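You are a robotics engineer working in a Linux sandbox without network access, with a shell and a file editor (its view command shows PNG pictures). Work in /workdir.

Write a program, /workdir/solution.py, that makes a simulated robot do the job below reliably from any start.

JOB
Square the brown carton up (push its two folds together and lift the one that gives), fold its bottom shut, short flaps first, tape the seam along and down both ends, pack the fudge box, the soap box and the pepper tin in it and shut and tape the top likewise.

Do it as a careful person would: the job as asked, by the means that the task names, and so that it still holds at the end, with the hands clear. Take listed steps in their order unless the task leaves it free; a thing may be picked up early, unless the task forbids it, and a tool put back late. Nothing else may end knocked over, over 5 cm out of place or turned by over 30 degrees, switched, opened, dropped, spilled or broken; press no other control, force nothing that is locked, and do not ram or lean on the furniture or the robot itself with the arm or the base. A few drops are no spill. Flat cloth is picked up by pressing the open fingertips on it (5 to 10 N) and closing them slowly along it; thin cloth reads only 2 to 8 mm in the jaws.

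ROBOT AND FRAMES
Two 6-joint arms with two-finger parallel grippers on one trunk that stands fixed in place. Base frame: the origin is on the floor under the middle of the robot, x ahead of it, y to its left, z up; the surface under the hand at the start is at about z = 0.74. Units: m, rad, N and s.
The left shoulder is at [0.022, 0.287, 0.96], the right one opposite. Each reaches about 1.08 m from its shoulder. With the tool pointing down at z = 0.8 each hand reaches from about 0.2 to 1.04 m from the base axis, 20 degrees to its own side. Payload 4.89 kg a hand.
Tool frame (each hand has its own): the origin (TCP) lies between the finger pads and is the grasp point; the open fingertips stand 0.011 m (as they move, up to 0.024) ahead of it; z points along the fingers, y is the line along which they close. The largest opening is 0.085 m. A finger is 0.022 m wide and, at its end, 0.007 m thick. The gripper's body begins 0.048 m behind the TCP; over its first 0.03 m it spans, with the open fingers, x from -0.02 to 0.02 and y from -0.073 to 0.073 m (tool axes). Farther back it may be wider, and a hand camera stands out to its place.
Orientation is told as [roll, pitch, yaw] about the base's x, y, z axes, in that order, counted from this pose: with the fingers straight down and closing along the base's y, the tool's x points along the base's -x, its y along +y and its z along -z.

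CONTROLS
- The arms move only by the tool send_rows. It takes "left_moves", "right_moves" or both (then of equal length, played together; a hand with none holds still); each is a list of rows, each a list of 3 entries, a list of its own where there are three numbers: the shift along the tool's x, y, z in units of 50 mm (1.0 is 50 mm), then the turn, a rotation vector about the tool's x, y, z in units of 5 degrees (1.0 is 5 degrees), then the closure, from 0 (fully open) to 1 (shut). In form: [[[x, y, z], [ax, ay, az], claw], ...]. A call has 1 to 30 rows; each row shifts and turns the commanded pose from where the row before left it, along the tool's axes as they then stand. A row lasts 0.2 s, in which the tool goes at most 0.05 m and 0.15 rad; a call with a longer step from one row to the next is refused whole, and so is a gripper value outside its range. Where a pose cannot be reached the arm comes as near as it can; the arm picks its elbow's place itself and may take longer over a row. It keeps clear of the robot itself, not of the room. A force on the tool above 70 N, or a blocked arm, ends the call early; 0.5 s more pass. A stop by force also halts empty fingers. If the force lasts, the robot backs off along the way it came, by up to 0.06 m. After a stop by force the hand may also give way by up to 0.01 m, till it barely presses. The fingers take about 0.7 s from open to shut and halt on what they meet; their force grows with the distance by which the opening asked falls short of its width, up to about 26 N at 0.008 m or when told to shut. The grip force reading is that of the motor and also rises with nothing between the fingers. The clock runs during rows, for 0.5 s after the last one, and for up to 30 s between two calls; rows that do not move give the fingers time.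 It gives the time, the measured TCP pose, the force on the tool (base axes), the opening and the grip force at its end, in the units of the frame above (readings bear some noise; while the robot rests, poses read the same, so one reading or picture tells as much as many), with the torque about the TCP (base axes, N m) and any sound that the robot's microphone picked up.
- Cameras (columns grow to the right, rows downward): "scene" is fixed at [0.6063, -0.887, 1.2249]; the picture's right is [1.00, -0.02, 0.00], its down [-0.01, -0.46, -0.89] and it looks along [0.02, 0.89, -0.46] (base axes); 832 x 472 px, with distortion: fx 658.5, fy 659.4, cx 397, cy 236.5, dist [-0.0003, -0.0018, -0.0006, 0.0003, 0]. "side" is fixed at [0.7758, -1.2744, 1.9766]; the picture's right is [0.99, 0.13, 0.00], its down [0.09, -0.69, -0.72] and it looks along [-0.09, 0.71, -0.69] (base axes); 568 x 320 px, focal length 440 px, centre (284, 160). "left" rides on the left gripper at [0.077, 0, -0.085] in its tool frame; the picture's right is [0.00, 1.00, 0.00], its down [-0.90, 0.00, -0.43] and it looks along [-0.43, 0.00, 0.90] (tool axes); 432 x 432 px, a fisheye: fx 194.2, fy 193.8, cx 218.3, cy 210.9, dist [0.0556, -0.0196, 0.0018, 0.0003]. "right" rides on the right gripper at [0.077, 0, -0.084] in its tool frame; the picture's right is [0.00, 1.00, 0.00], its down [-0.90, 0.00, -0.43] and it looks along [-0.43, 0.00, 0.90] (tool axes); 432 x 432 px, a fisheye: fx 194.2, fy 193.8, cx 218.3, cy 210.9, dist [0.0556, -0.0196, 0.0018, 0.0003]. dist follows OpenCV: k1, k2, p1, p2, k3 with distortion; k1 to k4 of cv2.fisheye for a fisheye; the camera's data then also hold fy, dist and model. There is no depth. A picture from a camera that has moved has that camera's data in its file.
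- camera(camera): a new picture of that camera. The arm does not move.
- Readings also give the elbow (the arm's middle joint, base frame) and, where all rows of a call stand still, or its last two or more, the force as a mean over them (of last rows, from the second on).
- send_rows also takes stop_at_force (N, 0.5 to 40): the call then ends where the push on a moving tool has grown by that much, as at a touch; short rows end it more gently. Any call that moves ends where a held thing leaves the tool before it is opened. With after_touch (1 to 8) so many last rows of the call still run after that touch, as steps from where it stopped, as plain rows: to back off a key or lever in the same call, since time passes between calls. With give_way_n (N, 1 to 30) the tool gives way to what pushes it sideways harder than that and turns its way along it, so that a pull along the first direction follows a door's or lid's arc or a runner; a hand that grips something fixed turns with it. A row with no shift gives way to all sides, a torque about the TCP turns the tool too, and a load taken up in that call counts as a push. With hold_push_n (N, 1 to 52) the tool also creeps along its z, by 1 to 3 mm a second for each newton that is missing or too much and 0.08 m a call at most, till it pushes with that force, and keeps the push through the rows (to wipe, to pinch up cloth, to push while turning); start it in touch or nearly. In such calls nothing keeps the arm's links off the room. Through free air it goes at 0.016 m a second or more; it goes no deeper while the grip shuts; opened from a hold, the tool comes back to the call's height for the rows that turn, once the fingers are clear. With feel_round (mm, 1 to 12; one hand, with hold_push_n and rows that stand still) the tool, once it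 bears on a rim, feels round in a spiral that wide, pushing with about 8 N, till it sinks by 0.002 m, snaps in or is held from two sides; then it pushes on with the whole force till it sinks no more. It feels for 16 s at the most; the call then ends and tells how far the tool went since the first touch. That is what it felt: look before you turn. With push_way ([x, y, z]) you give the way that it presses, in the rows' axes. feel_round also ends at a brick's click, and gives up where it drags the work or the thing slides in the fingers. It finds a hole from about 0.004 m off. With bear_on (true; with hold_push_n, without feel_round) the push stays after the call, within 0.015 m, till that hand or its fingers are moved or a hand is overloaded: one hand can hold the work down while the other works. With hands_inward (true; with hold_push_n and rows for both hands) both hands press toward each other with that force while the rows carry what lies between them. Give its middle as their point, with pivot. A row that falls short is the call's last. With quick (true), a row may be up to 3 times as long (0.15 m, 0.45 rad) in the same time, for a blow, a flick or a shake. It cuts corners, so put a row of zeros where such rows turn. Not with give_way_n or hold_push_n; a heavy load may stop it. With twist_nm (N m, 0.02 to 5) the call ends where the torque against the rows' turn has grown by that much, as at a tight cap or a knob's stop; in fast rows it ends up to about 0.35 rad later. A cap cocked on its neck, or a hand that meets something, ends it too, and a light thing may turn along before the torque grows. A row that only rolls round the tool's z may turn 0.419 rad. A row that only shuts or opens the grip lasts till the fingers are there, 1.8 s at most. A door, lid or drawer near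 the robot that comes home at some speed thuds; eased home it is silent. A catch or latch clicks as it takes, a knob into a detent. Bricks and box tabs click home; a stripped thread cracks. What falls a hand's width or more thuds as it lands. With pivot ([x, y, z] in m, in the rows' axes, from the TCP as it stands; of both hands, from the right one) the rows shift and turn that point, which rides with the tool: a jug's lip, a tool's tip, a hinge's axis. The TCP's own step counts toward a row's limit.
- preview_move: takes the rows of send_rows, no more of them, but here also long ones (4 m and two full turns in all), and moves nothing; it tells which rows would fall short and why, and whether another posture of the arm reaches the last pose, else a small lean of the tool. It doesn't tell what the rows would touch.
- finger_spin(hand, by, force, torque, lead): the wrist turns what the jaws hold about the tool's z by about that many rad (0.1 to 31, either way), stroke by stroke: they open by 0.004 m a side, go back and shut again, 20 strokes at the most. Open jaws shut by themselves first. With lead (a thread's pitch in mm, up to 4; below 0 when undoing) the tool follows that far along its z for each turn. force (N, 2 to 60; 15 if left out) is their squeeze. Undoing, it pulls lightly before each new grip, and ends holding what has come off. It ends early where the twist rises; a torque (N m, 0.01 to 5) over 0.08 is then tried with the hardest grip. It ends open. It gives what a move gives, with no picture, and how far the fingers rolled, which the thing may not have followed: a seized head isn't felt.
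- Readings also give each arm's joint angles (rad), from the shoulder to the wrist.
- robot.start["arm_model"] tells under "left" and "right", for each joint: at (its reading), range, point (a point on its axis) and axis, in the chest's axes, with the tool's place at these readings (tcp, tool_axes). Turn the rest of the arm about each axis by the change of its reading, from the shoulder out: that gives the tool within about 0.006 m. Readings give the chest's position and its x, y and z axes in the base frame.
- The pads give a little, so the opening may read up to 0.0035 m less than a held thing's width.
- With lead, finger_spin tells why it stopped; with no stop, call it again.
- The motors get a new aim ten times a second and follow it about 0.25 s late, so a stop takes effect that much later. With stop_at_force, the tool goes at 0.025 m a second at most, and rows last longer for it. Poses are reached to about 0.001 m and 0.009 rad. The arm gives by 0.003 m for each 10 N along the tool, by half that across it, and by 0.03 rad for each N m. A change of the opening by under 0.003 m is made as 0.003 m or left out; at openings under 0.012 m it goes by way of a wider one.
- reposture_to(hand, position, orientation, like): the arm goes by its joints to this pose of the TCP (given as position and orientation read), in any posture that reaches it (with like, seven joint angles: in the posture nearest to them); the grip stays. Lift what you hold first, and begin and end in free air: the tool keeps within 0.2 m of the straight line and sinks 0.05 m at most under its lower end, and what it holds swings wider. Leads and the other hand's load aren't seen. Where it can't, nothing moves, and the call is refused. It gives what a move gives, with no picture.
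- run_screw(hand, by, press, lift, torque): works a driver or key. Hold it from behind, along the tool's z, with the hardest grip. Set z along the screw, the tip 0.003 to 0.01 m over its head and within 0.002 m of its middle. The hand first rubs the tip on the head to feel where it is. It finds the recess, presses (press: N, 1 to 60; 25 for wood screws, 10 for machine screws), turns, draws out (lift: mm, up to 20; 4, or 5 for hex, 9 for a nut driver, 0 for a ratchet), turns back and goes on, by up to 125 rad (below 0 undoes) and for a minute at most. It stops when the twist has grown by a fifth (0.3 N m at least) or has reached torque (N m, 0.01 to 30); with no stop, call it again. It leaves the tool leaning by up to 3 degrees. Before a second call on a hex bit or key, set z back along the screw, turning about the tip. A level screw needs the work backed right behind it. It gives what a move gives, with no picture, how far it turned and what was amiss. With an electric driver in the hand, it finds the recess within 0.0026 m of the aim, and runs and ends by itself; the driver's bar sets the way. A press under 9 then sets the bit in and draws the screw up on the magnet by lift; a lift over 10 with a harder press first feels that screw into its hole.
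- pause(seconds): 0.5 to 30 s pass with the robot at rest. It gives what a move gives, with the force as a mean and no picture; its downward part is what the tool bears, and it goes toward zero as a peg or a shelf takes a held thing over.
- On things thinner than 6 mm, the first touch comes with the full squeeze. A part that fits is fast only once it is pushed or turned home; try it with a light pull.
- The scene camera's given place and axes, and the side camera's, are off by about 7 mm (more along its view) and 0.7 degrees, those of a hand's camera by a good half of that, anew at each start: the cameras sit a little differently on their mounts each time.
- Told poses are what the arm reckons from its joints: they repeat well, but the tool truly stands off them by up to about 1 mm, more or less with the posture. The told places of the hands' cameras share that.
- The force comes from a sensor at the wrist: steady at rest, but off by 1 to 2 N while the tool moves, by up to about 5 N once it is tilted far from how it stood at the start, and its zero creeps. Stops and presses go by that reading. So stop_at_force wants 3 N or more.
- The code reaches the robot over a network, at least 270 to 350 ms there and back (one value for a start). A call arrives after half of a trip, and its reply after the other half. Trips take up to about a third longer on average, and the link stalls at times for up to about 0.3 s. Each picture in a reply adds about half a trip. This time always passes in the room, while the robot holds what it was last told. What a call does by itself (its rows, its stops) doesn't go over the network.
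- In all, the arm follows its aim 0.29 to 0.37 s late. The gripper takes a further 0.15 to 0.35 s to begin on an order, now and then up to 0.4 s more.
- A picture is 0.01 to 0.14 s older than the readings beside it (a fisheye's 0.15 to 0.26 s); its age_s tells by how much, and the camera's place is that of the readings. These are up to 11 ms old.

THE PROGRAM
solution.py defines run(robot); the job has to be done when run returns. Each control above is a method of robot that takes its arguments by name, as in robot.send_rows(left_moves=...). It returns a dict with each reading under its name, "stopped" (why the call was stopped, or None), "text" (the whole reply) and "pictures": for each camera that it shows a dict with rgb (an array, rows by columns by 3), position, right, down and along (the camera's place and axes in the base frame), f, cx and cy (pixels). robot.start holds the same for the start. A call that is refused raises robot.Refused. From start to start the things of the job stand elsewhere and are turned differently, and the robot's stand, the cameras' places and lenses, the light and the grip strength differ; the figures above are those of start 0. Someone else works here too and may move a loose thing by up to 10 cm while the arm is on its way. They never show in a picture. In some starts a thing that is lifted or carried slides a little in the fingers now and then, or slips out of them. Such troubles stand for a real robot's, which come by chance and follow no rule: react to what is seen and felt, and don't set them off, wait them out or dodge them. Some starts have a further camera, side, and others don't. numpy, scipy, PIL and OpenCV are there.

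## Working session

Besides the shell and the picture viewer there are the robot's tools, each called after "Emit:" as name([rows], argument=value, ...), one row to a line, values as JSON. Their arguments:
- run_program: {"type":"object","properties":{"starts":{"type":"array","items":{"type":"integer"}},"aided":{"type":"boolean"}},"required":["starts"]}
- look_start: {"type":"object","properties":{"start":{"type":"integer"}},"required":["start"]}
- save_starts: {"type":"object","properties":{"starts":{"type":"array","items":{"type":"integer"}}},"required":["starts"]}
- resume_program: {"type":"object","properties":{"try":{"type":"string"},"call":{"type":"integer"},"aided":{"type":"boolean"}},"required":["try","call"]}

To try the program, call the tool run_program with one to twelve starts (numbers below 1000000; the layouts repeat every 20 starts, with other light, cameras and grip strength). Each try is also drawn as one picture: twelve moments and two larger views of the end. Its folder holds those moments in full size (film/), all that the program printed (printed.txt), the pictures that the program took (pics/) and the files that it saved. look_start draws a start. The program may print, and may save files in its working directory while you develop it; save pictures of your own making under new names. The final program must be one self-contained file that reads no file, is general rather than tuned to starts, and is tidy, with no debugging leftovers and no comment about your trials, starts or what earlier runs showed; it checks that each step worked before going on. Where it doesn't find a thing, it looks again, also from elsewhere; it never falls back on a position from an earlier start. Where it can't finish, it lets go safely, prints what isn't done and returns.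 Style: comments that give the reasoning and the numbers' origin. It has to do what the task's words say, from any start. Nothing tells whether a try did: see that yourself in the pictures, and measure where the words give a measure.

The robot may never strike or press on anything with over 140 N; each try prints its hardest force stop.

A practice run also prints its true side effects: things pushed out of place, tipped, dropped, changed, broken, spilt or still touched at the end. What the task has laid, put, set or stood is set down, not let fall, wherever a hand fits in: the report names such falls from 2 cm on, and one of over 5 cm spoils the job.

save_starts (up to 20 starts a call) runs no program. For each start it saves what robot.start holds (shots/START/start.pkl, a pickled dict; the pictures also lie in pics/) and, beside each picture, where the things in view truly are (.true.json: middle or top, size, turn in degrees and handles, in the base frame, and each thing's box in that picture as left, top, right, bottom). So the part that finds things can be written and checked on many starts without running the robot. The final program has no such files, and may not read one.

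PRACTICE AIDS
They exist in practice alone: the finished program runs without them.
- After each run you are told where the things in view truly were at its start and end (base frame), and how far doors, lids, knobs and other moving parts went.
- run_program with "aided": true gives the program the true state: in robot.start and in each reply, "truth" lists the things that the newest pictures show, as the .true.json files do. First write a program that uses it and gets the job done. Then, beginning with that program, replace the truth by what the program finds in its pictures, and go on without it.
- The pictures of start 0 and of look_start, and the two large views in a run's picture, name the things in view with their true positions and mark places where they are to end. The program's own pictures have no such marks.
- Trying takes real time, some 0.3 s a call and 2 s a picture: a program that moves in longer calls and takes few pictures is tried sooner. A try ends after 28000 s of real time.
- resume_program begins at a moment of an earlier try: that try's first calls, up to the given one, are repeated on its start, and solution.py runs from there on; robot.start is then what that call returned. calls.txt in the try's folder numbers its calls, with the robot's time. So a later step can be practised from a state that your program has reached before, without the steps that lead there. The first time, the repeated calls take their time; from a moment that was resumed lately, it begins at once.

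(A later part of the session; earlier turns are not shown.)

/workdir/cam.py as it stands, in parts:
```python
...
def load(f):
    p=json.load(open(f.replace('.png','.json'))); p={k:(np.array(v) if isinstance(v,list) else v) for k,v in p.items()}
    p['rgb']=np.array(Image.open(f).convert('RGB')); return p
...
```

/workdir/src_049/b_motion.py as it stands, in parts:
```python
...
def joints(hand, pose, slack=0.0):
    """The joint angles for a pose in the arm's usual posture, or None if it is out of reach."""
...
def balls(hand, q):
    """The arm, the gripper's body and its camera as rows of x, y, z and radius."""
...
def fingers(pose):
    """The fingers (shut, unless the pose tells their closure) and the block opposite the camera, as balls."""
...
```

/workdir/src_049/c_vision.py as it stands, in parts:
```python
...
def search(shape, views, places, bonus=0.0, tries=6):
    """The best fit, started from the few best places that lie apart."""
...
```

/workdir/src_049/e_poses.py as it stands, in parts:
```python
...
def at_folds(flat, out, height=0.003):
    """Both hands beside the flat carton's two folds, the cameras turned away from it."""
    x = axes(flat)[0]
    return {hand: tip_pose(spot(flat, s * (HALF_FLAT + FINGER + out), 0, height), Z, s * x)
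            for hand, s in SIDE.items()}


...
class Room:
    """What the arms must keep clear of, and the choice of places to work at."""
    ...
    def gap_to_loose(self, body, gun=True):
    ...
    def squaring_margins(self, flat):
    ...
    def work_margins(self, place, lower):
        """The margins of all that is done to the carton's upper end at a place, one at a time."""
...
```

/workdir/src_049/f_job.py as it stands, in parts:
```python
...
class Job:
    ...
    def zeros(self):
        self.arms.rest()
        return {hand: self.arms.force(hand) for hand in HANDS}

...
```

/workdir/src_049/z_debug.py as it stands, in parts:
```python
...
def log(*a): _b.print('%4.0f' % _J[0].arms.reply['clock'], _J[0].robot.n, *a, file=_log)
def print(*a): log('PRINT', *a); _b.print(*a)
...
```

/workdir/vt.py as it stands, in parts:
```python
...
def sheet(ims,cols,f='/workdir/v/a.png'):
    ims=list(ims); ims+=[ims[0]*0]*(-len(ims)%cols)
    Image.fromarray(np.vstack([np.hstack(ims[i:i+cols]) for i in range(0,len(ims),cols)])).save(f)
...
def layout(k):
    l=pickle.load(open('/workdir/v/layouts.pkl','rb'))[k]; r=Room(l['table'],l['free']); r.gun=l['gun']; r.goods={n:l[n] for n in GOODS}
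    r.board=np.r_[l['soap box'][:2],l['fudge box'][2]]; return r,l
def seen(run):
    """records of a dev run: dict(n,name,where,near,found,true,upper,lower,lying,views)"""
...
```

```bash
cd /workdir; sed -n 260,793p src/f_job.py
```

```text
        self.sweep_fold(right, x, 3, 45)
        require(abs(arms.force('right') @ x) < 15, 'the fold has not given')
        arms.go(step=0.01, left=leaning_back(left, x))
        self.bend_over(right, x, 45)

    def bend_again(self, angle):
        """The right hand comes down beside its fold, wherever the walls have sprung back to."""
        arms, x, start = self.arms, axes(self.flat)[0], max(angle - 15, 3)
        touching = at_folds(self.flat, 0)
        poses = {'left': shifted(leaning_back(touching['left'], x), -0.006 * x),
                 'right': shifted(raising(touching['right'], x, start), 0.02 * x)}
        arms.travel(**{hand: shifted(pose, 0.03 * SIDE[hand] * x + 0.15 * Z) + (HALF_OPEN,)
                       for hand, pose in poses.items()})
        arms.go(touch=5, step=0.005, left=poses['left'])        # on the board's edge, it still backs a steep wall
        require(not arms.go(touch=8, step=0.005, right=poses['right']), 'a hand has come down on the carton')
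        arms.shift('right', -0.02 * x, step=0.005)
        self.bend_over(touching['right'], x, start)

    def square_up(self):
        """Measures how far the walls are off square, and bends them over again if they have sprung back."""
        for _ in range(5):
            if self.carton is None:
                self.push_folds()
            views = self.watch_carton()
            base, skew, score = find_skew(views, self.carton, 0.04)
            if score < SURE:
                base, skew, score = find_skew(views, self.carton, 0.14)
            self.carton = base if score > SURE else None
            require(score > SURE, 'the carton has not come up')
            self.flat = moved(base, SHORT_WALL / 2)
            if skew > -4:
                return
            if skew < -45 and self.slide_flat():
                self.carton = None      # the hands have pressed it flat again
            else:
                self.bend_again(90 + skew)
        raise Trouble('the carton does not stay square')

    # ---- turning the carton over

    def stand_on(self, lower):
        """Turns the carton till it stands on an end with such flaps, and with its other end open."""
        goal = State(OPEN, lower, False)
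        while self.state != goal:
            self.turn_over(self.room.work_place(lower) if self.state.turned() == goal else None)

    def turn_over(self, wish):
        """A quarter turn that brings the carton's near side to the top."""
        before, after = self.state, self.state.turned()
        high = np.hypot(before.level, after.level) + 0.018      # what swings under the middle clears the table
        goal = self.carton if wish is None else wish
        if self.room.landing((self.carton, before.level), goal, after.level, high, 90)[1] < 0.003:
            self.move_carton(self.room.turning_place(before.level, after.level, high))
        try:
            self.carry(self.carton if wish is None else wish, after, high)
        except Trouble:
            if not self.clamped:
                raise
            self.free_hands(HANDS)      # the look tells on which side it has come to rest
        self.expect(after, 'the carton has not turned over')

    def move_carton(self, wish):
        self.carry(wish, self.state, self.state.level + 0.02)
        self.expect(self.state, 'the carton has fallen over')

    def carry(self, wish, state, high):
        """Both hands clamp the carton by its short walls and set it down near a wished place."""
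        arms, room, turned = self.arms, self.room, 90 * (state != self.state)
        self.approach_carton(lambda place: over_walls(place, self.state.top))
        start = self.carton, self.state.level
        place, margin = room.landing(start, wish, state.level, high, turned)
        require(margin > -0.005, 'there is no room to carry the carton')
        ways = room.carrying_plan(start, (place, state.level), high, turned)[0]

        def go(first, last, **options):
            return arms.go(**{hand: way[first:last] for hand, way in ways.items()}, **options)

        def squeeze():
            right, left = (arms.force(hand) - zeros[hand] for hand in ('right', 'left'))
            return (right - left) @ unit(arms.aim['right'][0] - arms.aim['left'][0]) / 2

        go(0, 1, step=0.025, swing=0.1)
        zeros = self.zeros()
        go(1, 2, step=0.004)
        require(squeeze() > 9, 'the carton is not felt between the hands')
        self.clamped = True
        go(2, 3, step=0.01)
        go(3, -2, step=0.012, swing=0.07)
        require(squeeze() > 6, 'the carton has left the hands')
        go(-2, -1, step=0.01)
        self.release_carton()
        self.carton = place
        arms.go(step=0.025, swing=0.1, **over_walls(place, state.top))

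    def release_carton(self):
        """Lowers a clamped carton till the table takes it, and parts the hands."""
        arms = self.arms
        if self.clamped:
            low = min(arms.aim[hand][0][2] for hand in HANDS) - TABLE - 0.045
            arms.go(touch=4, step=0.003, **{hand: shifted(arms.aim[hand], -low * Z) for hand in HANDS})
            self.clamped = False
            left, right = (arms.aim[hand][0] for hand in HANDS)
            self.carton = np.r_[(left + right)[:2] / 2, np.arctan2(*(right - left)[1::-1])]
            arms.go(step=0.005, **{hand: shifted(arms.aim[hand], 0.03 * s * axes(self.carton)[0])
                                   for hand, s in SIDE.items()})

    def make_room(self):
        """Brings the carton to where the arms have room for the flaps and the tape."""
        for _ in range(3):
            if min(self.room.work_margins(self.carton, self.state.lower)) > 0.003:
                return
            goal = self.room.work_place(self.state.lower)
            if norm((goal - self.carton) * [1, 1, 0.2]) < 0.015:
                return
            self.move_carton(goal)
        raise Trouble('the carton does not come to its place')

    # ---- the flaps

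    def sweep_flaps(self, poses, start, end, **options):
        angles = np.linspace(start, end, abs(end - start) // 6 + 2)[1:]
        ways = [poses(self.carton, self.state.level, angle) for angle in angles]
        return self.arms.play({hand: [way[hand] for way in ways] for hand in HANDS}, **options)

    def fold_short_flaps(self):
        """Held at 152 degrees for 8 s, they spring back to about 90."""
        arms, level = self.arms, self.state.level
        self.approach_carton(lambda place: on_short_flaps(place, level + 0.08, -25))
        arms.go(step=0.02, **on_short_flaps(self.carton, level, -25))
        require(not self.sweep_flaps(on_short_flaps, -25, 152, touch=18), 'a short flap is blocked')
        arms.rest(8)
        self.sweep_flaps(on_short_flaps, 152, 100)
        arms.go(step=0.015, **on_short_flaps(self.carton, level + 0.01, 70))
        arms.go(step=0.025, **on_short_flaps(self.carton, level + 0.13, 60))
        self.expect(self.state._replace(upper=SHORTS_IN), 'the short flaps have not stayed in')

    def fold_long_flaps(self):
        """Held shut for 8 s, they stay near enough for one hand to press both down."""
        arms, level = self.arms, self.state.level
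        self.approach_carton(lambda place: on_long_flaps(place, level + 0.075, -15))
        arms.go(step=0.02, **on_long_flaps(self.carton, level, -15))
        if self.sweep_flaps(on_long_flaps, -15, 86, touch=15):
            # They jam on the edges of a short flap that stands over 10 degrees proud.
            self.free_hands(HANDS)
            self.fold_short_flaps()
            raise Trouble('a long flap is blocked')
        self.sweep_flaps(on_long_flaps, 86, 92)
        arms.rest(8)
        self.sweep_flaps(on_long_flaps, 92, 40)
        arms.go(step=0.025, **on_long_flaps(self.carton, level + 0.09, 20))
        self.expect(self.state._replace(upper=AJAR), 'the long flaps have not stayed in')

    # ---- the tape

    def check_gun(self):
        self.check_slip('right', GUN, (GUN_GRIP[0] + GUN_MID * Z, GUN_GRIP[1]), self.look(['right'])[0], SURE)

    def gun_room(self):
        return self.room.for_handling('tape gun', self.carton, self.state)

    def spy_gun(self):
        def hover(gun):
            (grip, _), _ = self.gun_room().way_to_move_gun(gun, gun)
            return {'right': on_gun(gun, 0.1, grip) + (0.4,)}

        self.put_gun_back()
        if self.gun_astray:
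            self.recover_gun()
        self.gun_astray = True      # till it has been laid down in good order
        self.room.gun = self.home_in('tape gun', self.room.gun, self.find_gun, hover)
        if self.gun_home is None:
            self.gun_home = self.room.gun
        return self.room.gun

    def reach_for_gun(self, gun, grip):
        """The hand comes in along its own axis, which takes it past the plate also when that is on top."""
        arms, pose = self.arms, on_gun(gun, 0, grip)
        arms.travel(right=on_gun(gun, 0.1, grip) + (0.4,))
        arms.go(step=0.025, right=shifted(pose, -0.065 * pose[1][:, 2]))
        require(not arms.go(touch=8, step=0.005, right=pose), 'the hand has come down on the tape gun')

    def grip_gun(self, grip):
        self.arms.grip('right', grip[2])
        self.slips['right'] = np.zeros(3)
        # The handle is 19 by 30 mm.
        require(grip[2] < 1 or 0.015 < self.arms.opening('right') < 0.036, "the tape gun's handle is not in the jaws")

    def release_gun(self):
        arms = self.arms
        arms.grip('right', 0.4)
        del self.slips['right']
        self.gun_way = []
        arms.shift('right', -0.05 * arms.aim['right'][1][:, 2], step=0.01)
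        arms.shift('right', max(0, TABLE + 0.13 - arms.aim['right'][0][2]) * Z)

    def move_gun(self, gun, goal):
        (grip, goal), _ = self.gun_room().way_to_move_gun(gun, goal)
        self.reach_for_gun(gun, grip)
        self.grip_gun(grip)
        self.arms.go(step=0.008, swing=0.06, right=level_way(gun, goal, 0.001, grip))
        self.room.gun = goal
        self.release_gun()

    def seek_gun(self):
        """Looks from two sides, which tells its height, and first where it was last. Gives its place and lie."""
        room = self.room
        for near in (room.gun, *(moved(room.table, x, 0.15) for x in (0.85, 0.6, 0.3))):
            views = []
            for aside in (40, -50):
                self.arms.travel(**room.watching(spot(near, 0, 0, 0.04), ['right'], aside))
                views += self.look(['right'])
            gun, lie, sure = find_fallen_gun(views, around(near, 0.25, 0, 0.006))
            if sure:
                room.gun = gun
                return gun, lie
        raise Trouble('the tape gun is not found')

    def recover_gun(self):
        """Lays a fallen gun hub up and within reach again, with a look after each step."""
        for _ in range(8):
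            gun, lie = self.seek_gun()
            room = self.gun_room()
            place = room.place_to_raise_gun(gun) if lie == HUB_UP else room.place_to_right_gun(gun, lie)
            can_grip = lie != ON_NOSE and room.way_to_move_gun(gun, place)[1] > -0.005
            if lie == HUB_UP and can_grip:
                return
            if lie != HUB_UP and norm(wrap(place - gun) * [1, 1, 0.1]) < 0.01:
                self.right_gun(place, lie)
            elif can_grip:
                self.move_gun(gun, place)
            else:
                self.drag_gun(gun, lie)
        raise Trouble('the tape gun cannot be laid hub up')

    def right_gun(self, gun, lie):
        arms = self.arms
        if lie == HUB_DOWN:
            self.reach_for_gun(gun, GUN_GRIP)
            self.grip_gun(GUN_GRIP)
            arms.go(step=0.012, swing=0.09, right=list(onto_nose(gun)))
            arms.shift('right', -GUN_LOW * Z, touch=4, step=0.002)
            self.release_gun()
            arms.shift('right', 0.1 * Z)        # past the raised handle
        else:
            above, beside, beyond = self.gun_room().way_to_touch(tipping(gun, lie)[0])[0]
            arms.travel(right=above)
            require(not arms.go(touch=6, step=0.005, right=beside), 'the hand has come down on the tape gun')
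            arms.go(touch=15, step=0.005, right=beyond)
            arms.shift('right', 0.08 * Z)

    def drag_gun(self, gun, lie):
        """Fingertips pressed on its roll with twice its weight draw it nearer."""
        arms = self.arms
        top = to_base(gun, lying(lie, HUB - 0.012 * EY) + (0.041 if lie[0] % 180 else GUN_MID) * Z)
        pull = (spot(self.room.table, 0.74, 0.13) - top) * [1, 1, 0]
        pull *= min(1, 0.1 / norm(pull))
        (above, on, _), margin = self.gun_room().way_to_touch([top + 0.06 * Z, top - 0.02 * Z, top + pull])
        require(margin > -0.02, 'the tape gun is out of reach')
        arms.travel(right=above)
        zeros = self.zeros()
        require(arms.go(touch=5, step=0.005, right=on), 'the tape gun is not felt')
        self.press(['right'], 13, zeros)
        arms.shift('right', pull, step=0.005)
        self.lift_off(['right'])

    def take_gun(self):
        """Picks the gun up and turns it nose down."""
        arms, room = self.arms, self.gun_room()
        for _ in range(4):
            gun = self.spy_gun()
            place = room.place_to_raise_gun(gun)
            (grip, goal), _ = room.way_to_move_gun(gun, place)
            if grip is GUN_GRIP and np.allclose(goal[:2], place[:2]):
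                break
            self.move_gun(gun, place)
        else:
            raise Trouble('the tape gun cannot be brought within reach')
        zero = arms.force('right')
        self.reach_for_gun(gun, grip)
        seen, sure = self.find_gun(self.look(['right']), gun, 0.03)
        require(sure and norm((seen - gun) * [1, 1, 0.06]) < 0.01, 'the tape gun is not between the fingers')
        self.grip_gun(grip)
        self.gun_way = level_way(gun, place, GUN_LOW)[::1 if norm(place - gun) else 6] + list(standing_up(place))
        arms.go(step=0.012, swing=0.09, right=self.gun_way)
        require((zero - self.zeros()['right'])[2] > 3, 'the tape gun has not come up')
        self.check_gun()

    def put_gun_back(self):
        """Takes the gun back along the way that it came."""
        arms = self.arms
        if self.roller is not None:
            self.leave_seam()
        if 'right' not in self.slips:
            return
        if self.gun_way and arms.opening('right') > 0.012:
            with contextlib.suppress(Trouble):
                self.check_gun()
            way = [self.holding('right', pose) for pose in self.gun_way]
            nearest = np.argmin([apart(arms.aim['right'], pose, 0.1, 0.1) for pose in way])
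            arms.go(step=0.025, swing=0.09, right=way[nearest])
            arms.go(step=0.012, swing=0.09, right=way[nearest::-1])
            self.gun_astray = not arms.shift('right', -2 * GUN_LOW * Z, touch=6, step=0.003)
        self.release_gun()

    def return_gun(self):
        """The gun has to end where it was taken from, also if it has been dropped."""
        for _ in range(5):
            gun = self.spy_gun()
            if norm(gun[:2] - self.gun_home[:2]) < 0.025 and abs(wrap(gun[2] - self.gun_home[2])) < 0.25:
                self.gun_home, self.gun_astray = None, False
                return
            self.move_gun(gun, self.gun_home)
        raise Trouble('the tape gun is not in its place')

    def move_roller(self, *way, step=0.005, swing=0.04):
        for self.roller in way:
            pose = self.holding('right', rolling(self.carton, self.state.level, *self.roller))
            self.arms.go(step=step, swing=swing, right=pose)

    def land(self, point, normal, force):
        """Sets the roller on a face. Gives a function that rolls it on through points with that force."""
        normal = np.array(normal, float)
        x = axes(self.carton)[0]
        self.move_roller(np.r_[point[:2] + AIR * normal, point[2]], step=0.01)
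        self.check_gun()
        zero, off = self.arms.force('right'), AIR       # off learns by force where the face truly is

        def roll(*points):
            nonlocal off
            for *axle, nose in points:
                self.move_roller(np.r_[axle + off * normal - force * give(nose) @ normal, nose])
                felt = (self.arms.force('right') - zero) @ np.c_[x, Z]
                off += np.clip(0.7 * (felt @ normal - force) * (normal @ give(nose) @ normal), -0.003, 0.003)
                require(abs(felt @ normal[::-1]) < 6, 'the roller is caught')
            return felt @ normal

        require(any(roll(point) > force - 1.8 for _ in range(10)), 'the roller finds no card')
        return roll

    def lay_tape(self):
        arms, place, level = self.arms, self.carton, self.state.level
        self.land(UP_THE_END[0], (1, 0), 6.5)(*UP_THE_END[1:])
        self.move_roller(*[(x, z, NOSE_START) for x, z in ROUND_THE_EDGE])
        roll = self.land(ONTO_THE_TOP[0], (0, 1), 8)
        roll(*ONTO_THE_TOP[1:])
        # The first 60 mm of tape hold the flaps while the left hand changes sides.
        self.state = self.state._replace(upper=SHUT)
        self.lift_off(['left'])
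        arms.go(step=0.02, left=out_of_the_way(place, level))
        roll(ONTO_THE_TOP[-1], *ALONG_THE_TOP)
        arms.go(step=0.02, left=beside_tape(place, level, 0.03))
        zeros = self.zeros()
        arms.go(step=0.008, left=beside_tape(place, level, 0.003))
        self.press(['left'], 17, zeros)
        self.move_roller(*[(-x, z, NOSE_END) for x, z in ROUND_THE_EDGE[::-1]])
        roll = self.land(DOWN_THE_END[0], (-1, 0), 6.5)
        roll(*DOWN_THE_END[1:])
        # Tipping the gun brings its blade onto the tape, which parts with a snap.
        arms.heard = ''
        for nose in range(NOSE_END - 8, NOSE_CUT - 1, -3):
            roll((-WALL_X, LEG_Z, nose))
            if 'snap' in arms.heard:
                return
        # Otherwise it parts when the gun, tipped farther, is drawn up and away.
        self.move_roller((-WALL_X - 0.015, LEG_Z, NOSE_CUT - 8))
        self.leave_seam()
        require('snap' in arms.heard, 'the tape is not cut')

    def leave_seam(self):
        """From anywhere on the roller's way, the gun goes back over the carton, past the left hand."""
        x, z, nose = self.roller
        out = np.clip(x * 1.25, -0.16, 0.19) if z < TOP_Z - 0.01 else x
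        self.move_roller((out, z + 0.015 * (out == x), nose), step=0.006)
        self.lift_off(['left'])
        self.arms.go(step=0.02, left=out_of_the_way(self.carton, self.state.level))
        way = [(out, 0.11, nose)] + [(0, 0.11, 0)] * bool(out < 0) + [(0.19, 0.11, NOSE_START)]
        self.move_roller(*way, step=0.02, swing=0.08)
        self.roller = None
        self.arms.shift('left', 0.06 * Z)

    def tape(self):
        """The left hand holds the flaps down; the gun rolls up the right end, along and down the left end."""
        arms, level, shut = self.arms, self.state.level, self.state._replace(upper=SHUT)
        self.approach_carton(lambda place: {**self.watching(place), 'left': astride(place, level, 0.12)})
        zeros = self.zeros()
        arms.go(step=0.01, left=astride(self.carton, level, 0.006))
        self.press(['left'], 17, zeros)
        views = self.look()
        (place, score), before = (find_carton(state, views, self.carton, 0.008) for state in (shut, self.state))
        require(score >= before[1], 'the flaps are not shut under the hand')
        self.carton = place
        self.attempt(self.take_gun, hands=['right'], tries=6)
        self.press(['left'], 17, zeros)
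        self.move_roller((0.19, max(LEG_Z, 0.057 - level), NOSE_START), step=0.02, swing=0.08)
        self.check_gun()
        self.lay_tape()
        with contextlib.suppress(Trouble):      # the seam is none the worse, and this is tried again at the end
            self.attempt(self.return_gun, hands=['right'])
        views = self.watch_carton(aside=90)
        self.carton = find_carton(shut, views, self.carton, 0.12)[0]
        require(min(taped_shares(views, self.carton, level)) > 0.8, 'the tape does not cover the seam and both ends')

    # ---- packing

    def find_goods(self, name, views, near, reach):
        """Looks on the board, on the table and in the carton, and notes what the thing stands on."""
        spots = around(near, reach, 0, 0.005)
        for other, place in self.room.goods.items():
            if other != name:
                spots = spots[norm(spots[:, :2] - place[:2]) > 0.05]
        spots[:, 2] = BOARD * within(self.room.board, BOARD_HALF, spots)
        spots[within(self.carton, [HALF_LENGTH, HALF_WIDTH], spots), 2] = FLOOR
        spots[within(self.carton, [0.045, HALF_WIDTH], spots), 2] = PACKING[name][1]
        place, score, foot = find_goods(name, views, spots)
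        place[2] = near[2] + wrap(place[2] - near[2], np.pi) * (name != 'pepper tin')
        if score > SURE:
            self.room.goods[name], self.feet[name] = place, foot
        return place, score > SURE

    def check_goods(self, name, view):
        # Under the hand the goods are as dark as the gripper, but nothing hides them down to its palm.
        view.clear[:int(view.picture['cy'] + 115)] = 1
        self.check_slip('left', goods_shape(name, 0, True), on_goods(name, np.zeros(3), -TABLE), view, 0.3)

    def pick(self, name):
        arms, room = self.arms, self.room

        def way(place):
            return room.for_handling(name, self.carton, self.state).way_to_pick(name, place, self.feet[name])

        def hover(place):
            return {'left': on_goods(name, way(place)[0], 0.13) + (0,)}

        def find(views, near, reach):
            return self.find_goods(name, views, near, reach)

        arms.travel(left=shifted(hover(room.goods[name])['left'], (CARRY_HEIGHT - 0.13) * Z))
        place, aside = way(self.home_in(name, room.goods[name], find, hover))
        foot = self.feet[name]
        arms.travel(step=0.025, left=on_goods(name, place, foot + 0.055, aside))
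        require(not arms.go(touch=6, step=0.005, left=on_goods(name, place, foot, aside)),
                f'the hand has come down on the {name}')
        arms.grip('left', 1)
        self.load, self.slips['left'], room.goods[name] = name, np.zeros(3), place
        self.homes.setdefault(name, (place, foot))
        require(abs(arms.opening('left') - GOODS[name][1][1]) < 0.006, f'the {name} is not in the jaws')
        arms.shift('left', 0.03 * Z, step=0.01)
        arms.go(step=0.025, left=on_goods(name, place, CARRY_HEIGHT))

    def set_down(self, place, foot):
        """Lowers the held goods till they stand, and lets go."""
        arms, name = self.arms, self.load

        def at(height):
            return self.holding('left', on_goods(name, place, height))

        touched = (arms.go(touch=5, step=0.005, left=at(foot + 0.012))
                   or arms.go(touch=4, step=0.002, left=at(foot - 0.015)))
        # It may have slid down in the fingers by as much as the pads reach over it.
        require(touched and arms.aim['left'][0][2] - at(foot)[0][2] < 0.02, f'the {name} has not come to stand')
        arms.grip('left', 0)
        self.load, self.room.goods[name], self.feet[name] = None, place, foot
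        arms.go(step=0.02, left=on_goods(name, place, CARRY_HEIGHT))

    def put_goods_back(self):
        arms, name = self.arms, self.load
        if name and arms.opening('left') > 0.02:
            place, foot = self.homes[name]
            arms.travel(step=0.03, swing=0.1, left=on_goods(name, place, CARRY_HEIGHT))
            self.set_down(place, foot)
        self.load = None

    def pack(self, name):
        def over(place):
            return on_goods(name, packed(name, place), CARRY_HEIGHT)

        self.approach_carton(lambda place: {**self.watching(place), 'left': over(place) + (0,)})
        self.pick(name)
        self.arms.travel(step=0.03, swing=0.1, left=over(self.carton))
        # The goods fill the left camera's picture, so the right one tells whether the carton is still there.
        left, right = self.look()
        place, sure = self.find_carton([right], self.carton, 0.12)
        require(not sure or norm((place - self.carton) * [1, 1, 0.15]) < 0.025, 'the carton has been moved')
        self.check_goods(name, left)
        require(abs(self.slips['left'][2]) < 0.12, f'the {name} has turned in the fingers')
        goal = packed(name, self.carton)
        self.set_down(goal, PACKING[name][1])
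        views = self.look()
        self.carton = self.find_carton(views, self.carton, 0.12)[0]
        place, sure = self.find_goods(name, views[:1], goal, 0.04)
        # The short flaps pass the stack with 11 mm to spare; across the carton there is more room.
        along, across, _ = np.abs(to_own(packed(name, self.carton), spot(place)))
        across += GOODS[name][1][0] / 2 * abs(place[2] - goal[2])
        require(sure and across < 0.01 and along < 0.016, f'the {name} is not in its place')
        del self.room.goods[name]

    # ---- the whole

    def shut_and_tape(self):
        for step in (self.make_room, self.fold_short_flaps, self.fold_long_flaps):
            self.attempt(step)
        self.attempt(self.tape, tries=3)

    def close_bottom(self):
        self.attempt(self.stand_on, OPEN)
        self.shut_and_tape()

    def stand_upright(self):
        self.attempt(self.stand_on, SHUT)
        self.attempt(self.make_room)

    def stages(self):
        """What is to be done, in its order."""
        return [('finding the things', lambda: self.attempt(self.survey)),
                ('squaring the carton up', lambda: self.attempt(self.square_up)),
                ('shutting and taping its bottom', self.close_bottom),
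                ('standing it on its bottom', self.stand_upright),
                *[(f'packing the {name}', lambda name=name: self.attempt(self.pack, name, tries=6))
                  for name in PACKING],
                ('shutting and taping its top', self.shut_and_tape),
                ('putting the tape gun back', lambda: self.gun_home is None or self.attempt(self.return_gun))]


def run(robot):
    job = Job(robot)
    stages = job.stages()
    try:
        while stages:
            stages[0][1]()
            del stages[0]
        print('The carton is packed and taped shut.')
    except Exception as trouble:        # whatever it is, nothing is to stay in a hand
        job.free_hands(HANDS)
        print(f'Stopped, because {trouble}. Not done: {", ".join(name for name, _ in stages)}.')
```

```bash
cd /workdir; sed -n 20,75p src/d_things.py; grep -n "" runs/049_start204/log.txt | cut -c1-200 | sed -n '32p;36,37p;76,80p'
```

```text
FLAT = Shape(along_flat(0.135) + along_flat(-0.135)
             + [([x, -0.135, z], [x, 0.135, z]) for x, z in ((-0.2045, 0.0075), (0.2045, 0.0135))],
             [([-0.035, s * 0.055, 0.013], [-0.035, s * 0.134, 0.013]) for s in (-1, 1)] * 2
             + along_flat(0.049) + along_flat(-0.049), faint=0.05)

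# The tape gun, hub up: x from the handle to the nose, z from its side plate to its red hub.
GUN_MID = 0.029     # half its width
HANDLE, HUB, ROLLER = np.array([[-0.0865, -0.0165, 0], [0.038, 0.01, 0], [0.1415, -0.0495, 0]])
GUN = Shape(ring(rectangle(0.125, 0.019, 0.044, *HANDLE[:2])) * 2 + ring(circle(0.037, 0.054, *HUB[:2]))
            + ring(circle(0.053, 0.053, *HUB[:2])) + ring(circle(0.012, 0.054, *ROLLER[:2])[::2]))
GUN_PLATE = np.array([(x, y, -GUN_MID) for x, y in ((-0.039, -0.033), (0.05, -0.039), (0.142, -0.058), (0.145, -0.04),
                                                    (0.068, 0.025), (-0.039, 0.024))])
GUN_HULL = np.vstack([points for z in (-GUN_MID, GUN_MID) for points in (
    circle(0.053, z, *HUB[:2]), circle(0.014, z, *ROLLER[:2]), rectangle(0.125, 0.019, z / 2, *HANDLE[:2]))])
# How it may lie after a fall: rolled about its handle, and with its nose raised, by so many degrees.
HUB_UP, HUB_DOWN, ON_NOSE = (0, 0), (180, 0), (-90, -45)
LIES = HUB_UP, HUB_DOWN, ON_NOSE, (-90, 21.6), (90, 7.4)       # the last two rest on the handle's end


def lying(lie, points):
    """Points of the gun, given from the middle of its width, in the axes of its place."""
    def turned(points):
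        return (points - HANDLE) @ (turn(-rad(lie[1]) * EY) @ turn(rad(lie[0]) * EX)).T + HANDLE

    return turned(np.array(points, float)) - turned(GUN_HULL)[:, 2].min() * Z


def prism(lower, upper):
    return [[a, b, d, c] for (a, b), (c, d) in zip(ring(lower), ring(upper))]


def gun_shape(lie):
    if lie == HUB_UP:
        return GUN
    handle = [rectangle(0.125, 0.019, z, *HANDLE[:2]) for z in (-0.015, 0.015)]
    rims, hubs = ([circle(radius, z, *HUB[:2]) for z in (-0.024, 0.024)] for radius in (0.053, 0.037))
    edges = [edge for outline in handle * 2 + rims + hubs + [GUN_PLATE] for edge in ring(outline)]
    faces = (handle + prism(*handle) + prism(rims[0][::2], rims[1][::2]) + [rim[k::4] for rim in rims for k in (0, 2)]
             + [rectangle(0.11, 0.06, -GUN_MID, 0.016, -0.006)])
    return Shape(lying(lie, edges), faces=lying(lie, faces))


BOARD = 0.009       # the thickness of the board that the goods stand on
# For each of the goods: its colour, its size, and the size of the frame that is printed on its lid.
GOODS = {'pepper tin': ('red', (0.055, 0.055, 0.039), (0.045, 0.045)),
         'soap box': ('blue', (0.085, 0.054, 0.034), (0.077, 0.044)),
         'fudge box': ('cream', (0.12, 0.055, 0.036), (0.108, 0.0457))}


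def find_table(views):
    places = grid(np.arange(0.05, 0.5, 0.012), np.arange(-0.2, 0.5, 0.012), rad(np.arange(-105, 11, 2)))
    # The top is brighter than its dark rim and the floor beside it.
    near, left = np.arange(0.03, 0.9, 0.1), np.arange(0.03, 0.4, 0.06)
    sides = [np.vstack([grid(near, [d], [0]), grid([d], left, [0]), grid([0.925 - d], left[:3], [0])])
             for d in (0.015, -0.025)]
    brighter = 0
32: 301 134    roll 190 -12 n-10 at [188.  -0. -12.] F [0.2 1.  1.5] FL [ 1.  0. 17.] 0
36: 305 137    roll 190 2 n-10 at [189.  -0.   3.] F [0.1 1.1 1.8] FL [ 0.  1. 17.] 0
37: 314 141    roll 190 110 n-10 at [190.  -1. 110.] F [0.2 0.1 2.1] FL [-0. -0. -0.] 0
76: 478 233    roll 43 61 n-10 at [42.  2. 64.] F [ 0.9  0.8 10.6] FL [-0. -1. -0.] 1
77: 480 234    roll 18 62 n-10 at [17.  2. 64.] F [1.5 0.2 9.9] FL [-0. -1. -0.] 1
78: 483 235    roll -8 62 n-3 at [-9.  2. 64.] F [0.6 0.  9.4] FL [-0. -1. -0.] 2
79: 486 236    roll -35 63 n8 at [-35.   3.  64.] F [0.7 0.2 9.6] FL [-0. -1. -0.] 1
80: 490 237    roll -62 62 n21 at [-61.   3.  64.] F [ 0.8 -0.4  8.4] FL [-0. -1. -0.] 1
```

```bash
cd /workdir; cat > t44.py <<'EOF'
from vt import *
R=[x for x in seen('049_start204') if x['name'].startswith('slip')]
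ims=[]
for x in R[:4]:
    print(x['n'],x['files'],x['found'],x['extra'][0])
    ims.append(np.array(Image.open(x['files'][-1]).convert('RGB')))
sheet(ims,4)
EOF
python3 t44.py; ls runs/049_start204/film; sed -n 128,150p runs/049_start204/calls.txt | cut -c1-100 | tr '\n' ';'
```

```text
133 ['/workdir/runs/049_start204/pics/164_right.png'] [ 0.002 -0.001  0.01 ] [ 0.893 -0.433  0.993]
136 ['/workdir/runs/049_start204/pics/167_right.png'] [ 0.024  0.047 -0.   ] [ 0.843 -0.275  1.05 ]
144 ['/workdir/runs/049_start204/pics/176_right.png'] [ 0.02   0.047 -0.014] [ 0.843 -0.277  1.172]
201 ['/workdir/runs/049_start204/pics/238_right.png'] [ 0.001 -0.002 -0.042] [ 0.925 -0.408  0.991]
00_0s.png
01_38s.png
02_70s.png
03_96s.png
04_128s.png
05_188s.png
06_248s.png
07_347s.png
08_429s.png
09_532s.png
10_742s.png
11_791s.png
128 285.1 s send_rows;129 292.1 s send_rows;130 294.7 s send_rows;131 296.0 s pause;132 297.4 s pause;133 297.7 s camera;134 301.1 s send_rows;135 302.4 s pause;136 302.7 s camera;137 304.9 s send_rows;138 306.7 s send_rows;139 310.4 s send_rows;140 312.6 s send_rows;141 313.8 s send_rows;142 315.2 s send_rows;143 316.5 s pause;144 316.8 s camera;145 320.2 s send_rows;146 327.3 s send_rows;147 329.9 s send_rows;148 331.7 s send_rows;149 333.3 s send_rows;150 335.5 s send_rows;
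```

View /workdir/v/a.png

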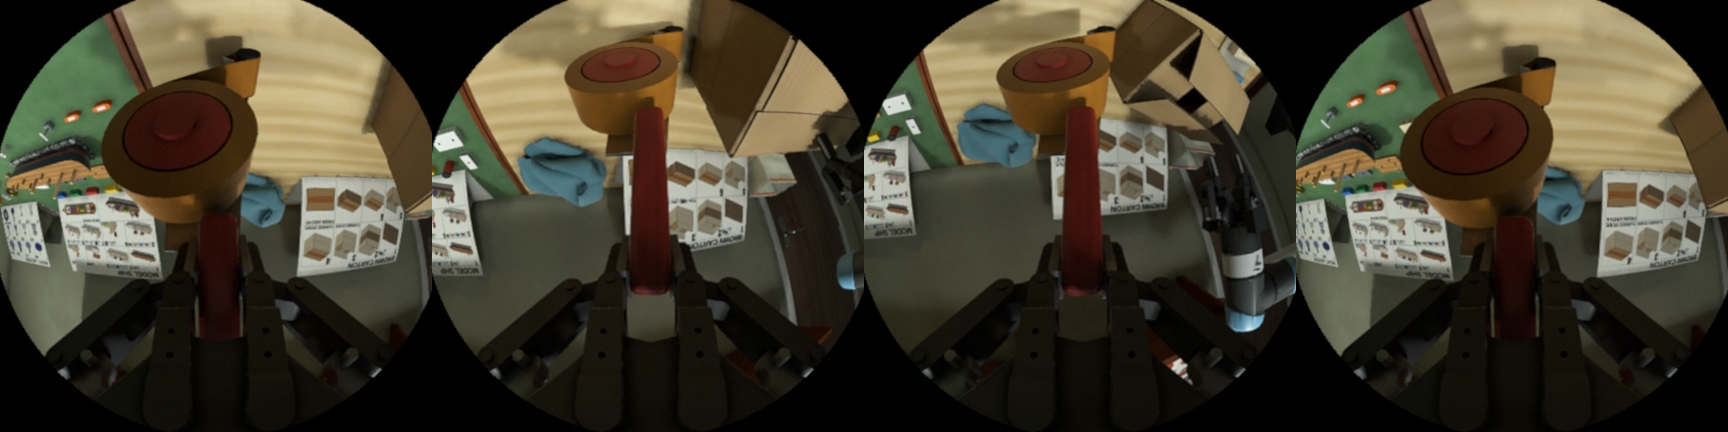

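```bash
cd /workdir; cat > t45.py <<'EOF'
from vt import *
for k in range(20):
    r,l=layout(k); f=l['flat']
    pose=at_folds(f,0.012)
    g={h:r.gap_to_loose(np.vstack([fingers(p),balls(h,joints(h,p))])) if joints(h,p) is not None else np.nan for h,p in pose.items()}
    print(k,'%.3f'%min(r.squaring_margins(f)),{h:round(v,3) for h,v in g.items()})
S=pickle.load(open('runs/049_start204/state_184.pkl','rb')); r=Room(None); r.__dict__.update(S['room'])
print(S['carton'],S['state'],np.round(list(r.work_margins(S['carton'],S['state'][1])),3))
S=pickle.load(open('runs/049_start204/state_119.pkl','rb')); r=Room(None); r.__dict__.update(S['room'])
print(S['carton'],S['state'],np.round(list(r.work_margins(S['carton'],S['state'][1])),3))
EOF
python3 t45.py; grep -n "def search" -A32 src/c_vision.py; grep -n "def around" -A10 src/*.py; grep -n "def in_hand" -A10 src/c_vision.py
```

```text
0 -0.017 {'left': np.float64(0.036), 'right': np.float64(-0.02)}
1 0.004 {'left': np.float64(0.061), 'right': np.float64(0.001)}
2 0.003 {'left': np.float64(0.06), 'right': np.float64(0.002)}
3 -0.032 {'left': np.float64(0.025), 'right': np.float64(0.003)}
4 -1.000 {'left': np.float64(0.007), 'right': np.float64(0.064)}
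5 -0.002 {'left': np.float64(-0.005), 'right': np.float64(0.011)}
6 -0.020 {'left': np.float64(0.054), 'right': np.float64(-0.023)}
7 0.014 {'left': np.float64(0.039), 'right': np.float64(0.014)}
8 -0.026 {'left': np.float64(0.075), 'right': np.float64(-0.029)}
9 -0.020 {'left': np.float64(0.04), 'right': np.float64(-0.014)}
10 0.015 {'left': np.float64(0.027), 'right': np.float64(0.012)}
11 -0.026 {'left': np.float64(0.005), 'right': np.float64(-0.029)}
12 0.005 {'left': np.float64(0.002), 'right': np.float64(0.039)}
13 0.015 {'left': np.float64(0.026), 'right': np.float64(0.012)}
14 -0.012 {'left': np.float64(0.034), 'right': np.float64(0.006)}
15 -0.024 {'left': np.float64(0.019), 'right': np.float64(-0.027)}
16 0.004 {'left': np.float64(0.018), 'right': np.float64(0.106)}
17 -0.028 {'left': np.float64(0.024), 'right': np.float64(-0.031)}
18 0.004 {'left': np.float64(0.019), 'right': np.float64(0.001)}
19 -0.026 {'left': np.float64(0.061), 'right': np.float64(-0.027)}
[ 0.661 -0.063 -1.09 ] ((90, 52), (0, 0), False) [ 0.089  0.102  0.127  0.013 -0.111 -0.061 -0.139 -0.125  0.076  0.09   0.022  0.01   0.062 -0.015  0.046  0.02 ]
[ 0.626 -0.142 -0.533] ((90, 52), (0, 0), False) [0.015 0.023 0.213 0.048 0.039 0.034 0.037 0.049 0.076 0.09  0.053 0.053 0.043 0.011 0.072 0.02 ]
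186:def search(shape, views, places, bonus=0.0, tries=6):
187-    """The best fit, started from the few best places that lie apart."""
188-    scores = rough_scores(shape, views, places) + bonus
189-    extra = np.broadcast_to(bonus, scores.shape)
190-    found = []
191-    for _ in range(min(tries, len(places))):
192-        i = np.argmax(scores)
193-        place, score = fit(shape, views, places[i])
194-        found.append((score + extra[i], place, score))
195-        scores[(norm(places[:, :2] - places[i, :2]) < 0.015) & (np.abs(places[:, 2] - places[i, 2]) < 0.1)] = -9
196-    return max(found, key=lambda f: f[0])[1:]
197-
198-
199-# Colours are judged against the table's wood, which takes out the camera's cast.
200-COLOURS = {'brown': lambda r, b: (np.abs(r) < 0.15) & (np.abs(b) < 0.12),
201-           'red': lambda r, b: (r > 0.25) & (b > -0.1),
202-           'orange': lambda r, b: (r > 0.08) & (b < -0.2),
203-           'blue': lambda r, b: b - r > 0.58,
204-           'cream': lambda r, b: (r < 0.02) & (np.abs(b - r - 0.38) < 0.3),
205-           'pale': lambda r, b: (b > 0.1) & (r < 0) & (b - r < 0.7)}
206-
207-
208-def share(colour, views, places, points):
209-    """The share of a thing's points that have a colour, for each place that it may have."""
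210-    points = to_base(np.asarray(places)[..., None, :], points)
211-    hits = count = 0
212-    for view in views:
213-        tint, clear = view.tints(points)
214-        hits = hits + (COLOURS[colour](*np.moveaxis(tint - view.wood, -1, 0)) & clear)
215-        count = count + clear
216-    return np.where(count > 0, hits / np.maximum(count, 1), 0.2).mean(-1)       # 0.2 where none sees it
217-
218-
src/c_vision.py:226:def around(place, reach, swing, step=0.007, turn_step=0.05):
src/c_vision.py-227-    return place + grid(span(reach, step), span(reach, step), span(swing, turn_step))
src/c_vision.py-228-
src/c_vision.py-229-
src/c_vision.py-230-def calibrate(views):
src/c_vision.py-231-    """How one hand's camera truly sits, from its pictures at different turns of the wrist.
src/c_vision.py-232-
src/c_vision.py-233-    The pictures are drawn as maps of one level plane. A corner has to lie at the same
src/c_vision.py-234-    place in all of them, but for the parallax of its own height.
src/c_vision.py-235-    """
src/c_vision.py-236-    level, cell, cells = TABLE + 0.02, 0.0015, 560
37:    def in_hand(self, pose):
38-        """The same picture in the pads' axes, where a slip in the fingers is a place like any other."""
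39-        view = copy.copy(self)
40-        view.eye = PADS @ pose[1].T @ (self.eye - pose[0]) + TABLE * Z
41-        view.axes = self.axes @ pose[1] @ PADS.T
42-        return view
43-
44-    def pixels(self, points):
45-        p = self.picture
46-        x, y, z = np.moveaxis((points - self.eye) @ self.axes.T, -1, 0)
47-        r = np.hypot(x, y) + 1e-9
--
97:    def in_hand(self, grip):
98-        """The shape in the pads' axes; grip is the tool's pose in the shape's own."""
99-        shape, frame = copy.copy(self), grip[1] @ PADS.T
100-        shape.middles, shape.halves = (self.middles - grip[0]) @ frame, self.halves @ frame
101-        shape.faces = [(face - grip[0]) @ frame for face in self.faces]
102-        return shape
103-
104-    def seen_from(self, eye):
105-        """Which pieces an eye (in the shape's axes) sees; a face does not hide its own rim."""
106-        rays = self.middles - eye
107-        seen = norm(np.cross(unit(rays), unit(self.halves))) > 0.25
```

```bash
cd /workdir; grep -h "slip " runs/04*/log.txt runs/03*/log.txt runs/029*/log.txt 2>/dev/null | grep check_gun | python3 -c "
import sys,re
import numpy as np
rows=[]
for l in sys.stdin:
    m=re.search(r'slip ([\d.]+) \[(.*?)\] true dz dx \[(.*?)\]',l)
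    if m: rows.append([float(m[1])]+[float(x) for x in m[2].split()]+[float(x) for x in m[3].split()])
a=np.array(rows); print(len(a)); np.set_printoptions(suppress=True,linewidth=200)
b=a[(np.abs(a[:,4:6]).max(1)>12)|(a[:,0]<.5)]; print(np.unique(b.round(0)+np.c_[b[:,0]-b[:,0].round(0),np.zeros((len(b),6))],axis=0))
"; grep -n "^SURE" src/*.py
```

```text
128
[[  0.28 -20.   -39.    -5.   420.   124.   327.  ]
 [  0.38  24.    47.     0.    62.    61.     0.  ]
 [  0.4   20.    47.    -1.    62.    61.     0.  ]
 [  0.43   8.    -4.     3.     0.     0.     1.  ]
 [  0.45   4.    -2.     2.     2.    -1.     0.  ]
 [  0.45   6.    -4.     3.    -1.    -1.     0.  ]
 [  0.47   3.    -1.     1.     1.     0.    -1.  ]
 [  0.48   4.     0.     2.     2.     3.    -1.  ]
 [  0.48   5.    -3.     2.    -1.     0.     0.  ]
 [  0.48   6.    -3.     2.     0.     0.     1.  ]
 [  0.48  14.    -3.     3.     3.     0.     0.  ]
 [  0.49   0.     2.     0.     0.     1.     0.  ]
 [  0.49   4.    -2.     2.     1.    -1.     0.  ]
 [  0.49   7.    -3.     3.     0.     1.     0.  ]
 [  0.59  10.    -7.    -5.    16.   -10.    -1.  ]
 [  0.6   15.    -9.    -4.    17.   -11.     0.  ]
 [  0.61  14.   -10.    -4.    16.   -10.    -1.  ]
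 [  0.63  12.    -8.    -4.    16.   -11.    -1.  ]
 [  0.64  11.    -8.    -5.    16.   -11.    -1.  ]
 [  0.65  11.    -8.    -5.    16.   -11.     0.  ]]
src/d_things.py:7:SURE, SURE_FLAT = 0.4, 0.35
```

```bash
cd /workdir; python3 - <<'EOF'
import glob,re
seen=set()
for f in sorted(glob.glob('runs/0[2-4]*/log.txt')):
    for l in open(f):
        m=re.search(r'^\s*(\d+) \d+ (\S+) (\S+(?: box| tin)?) .*moved \[(-?\d+) (-?\d+) (-?[\d.]+)\] err \[(-?\d+) (-?\d+)',l)
        if m and (int(m[4])**2+int(m[5])**2)**.5>30 and abs(int(m[7]))<8 and abs(int(m[8]))<8:
            k=(f.split('/')[1].split('_')[1],m[2],m[3])
            if k in seen: continue
            seen.add(k); print(f.split('/')[1],m[1],m[2],m[3],m[4],m[5],m[6])
EOF
```

```text
024_start0 390 find_carton<tape carton -35 -11 -6.8
025_start13 535 pick<pack fudge box 14 55 -0.1
026_start11 326 spy_gun<take_gun<tape gun -7 -32 3.6
026_start13 672 pick<pack soap box 25 66 1.0
026_start8 333 spy_gun<take_gun<tape gun -5 132 4.4
029_start1 665 pick<pack soap box -28 86 5.9
029_start17 501 spy_gun<return_gun<tape gun 24 -57 16.2
029_start17 575 spy_gun<take_gun<tape gun 24 -57 16.7
029_start3 1085 spy_gun<take_gun<tape gun -33 -62 8.5
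029_start7 890 spy_gun<return_gun<tape gun 66 -92 55.8
032_start112 389 find_carton<tape carton -9 95 -35.7
032_start114 757 pick<pack pepper tin 50 76 0.0
032_start116 242 spy_gun<take_gun<tape gun 9 33 -61.5
032_start116 764 pick<pack pepper tin 16 -65 0.0
032_start118 657 pick<pack soap box -79 -3 -19.0
032_start118 876 pick<pack pepper tin 46 34 0.0
032_start119 749 pick<pack pepper tin -45 -30 0.0
049_start203 1002 spy_gun<return_gun<tape gun 112 1 1.3
049_start204 367 find_carton<tape carton -10 86 -31.1
049_start204 398 spy_gun<take_gun<tape gun 36 0 0.8
049_start207 681 pick<pack pepper tin -13 -32 0.0
049_start208 734 pick<pack soap box -129 -5 -27.1
```

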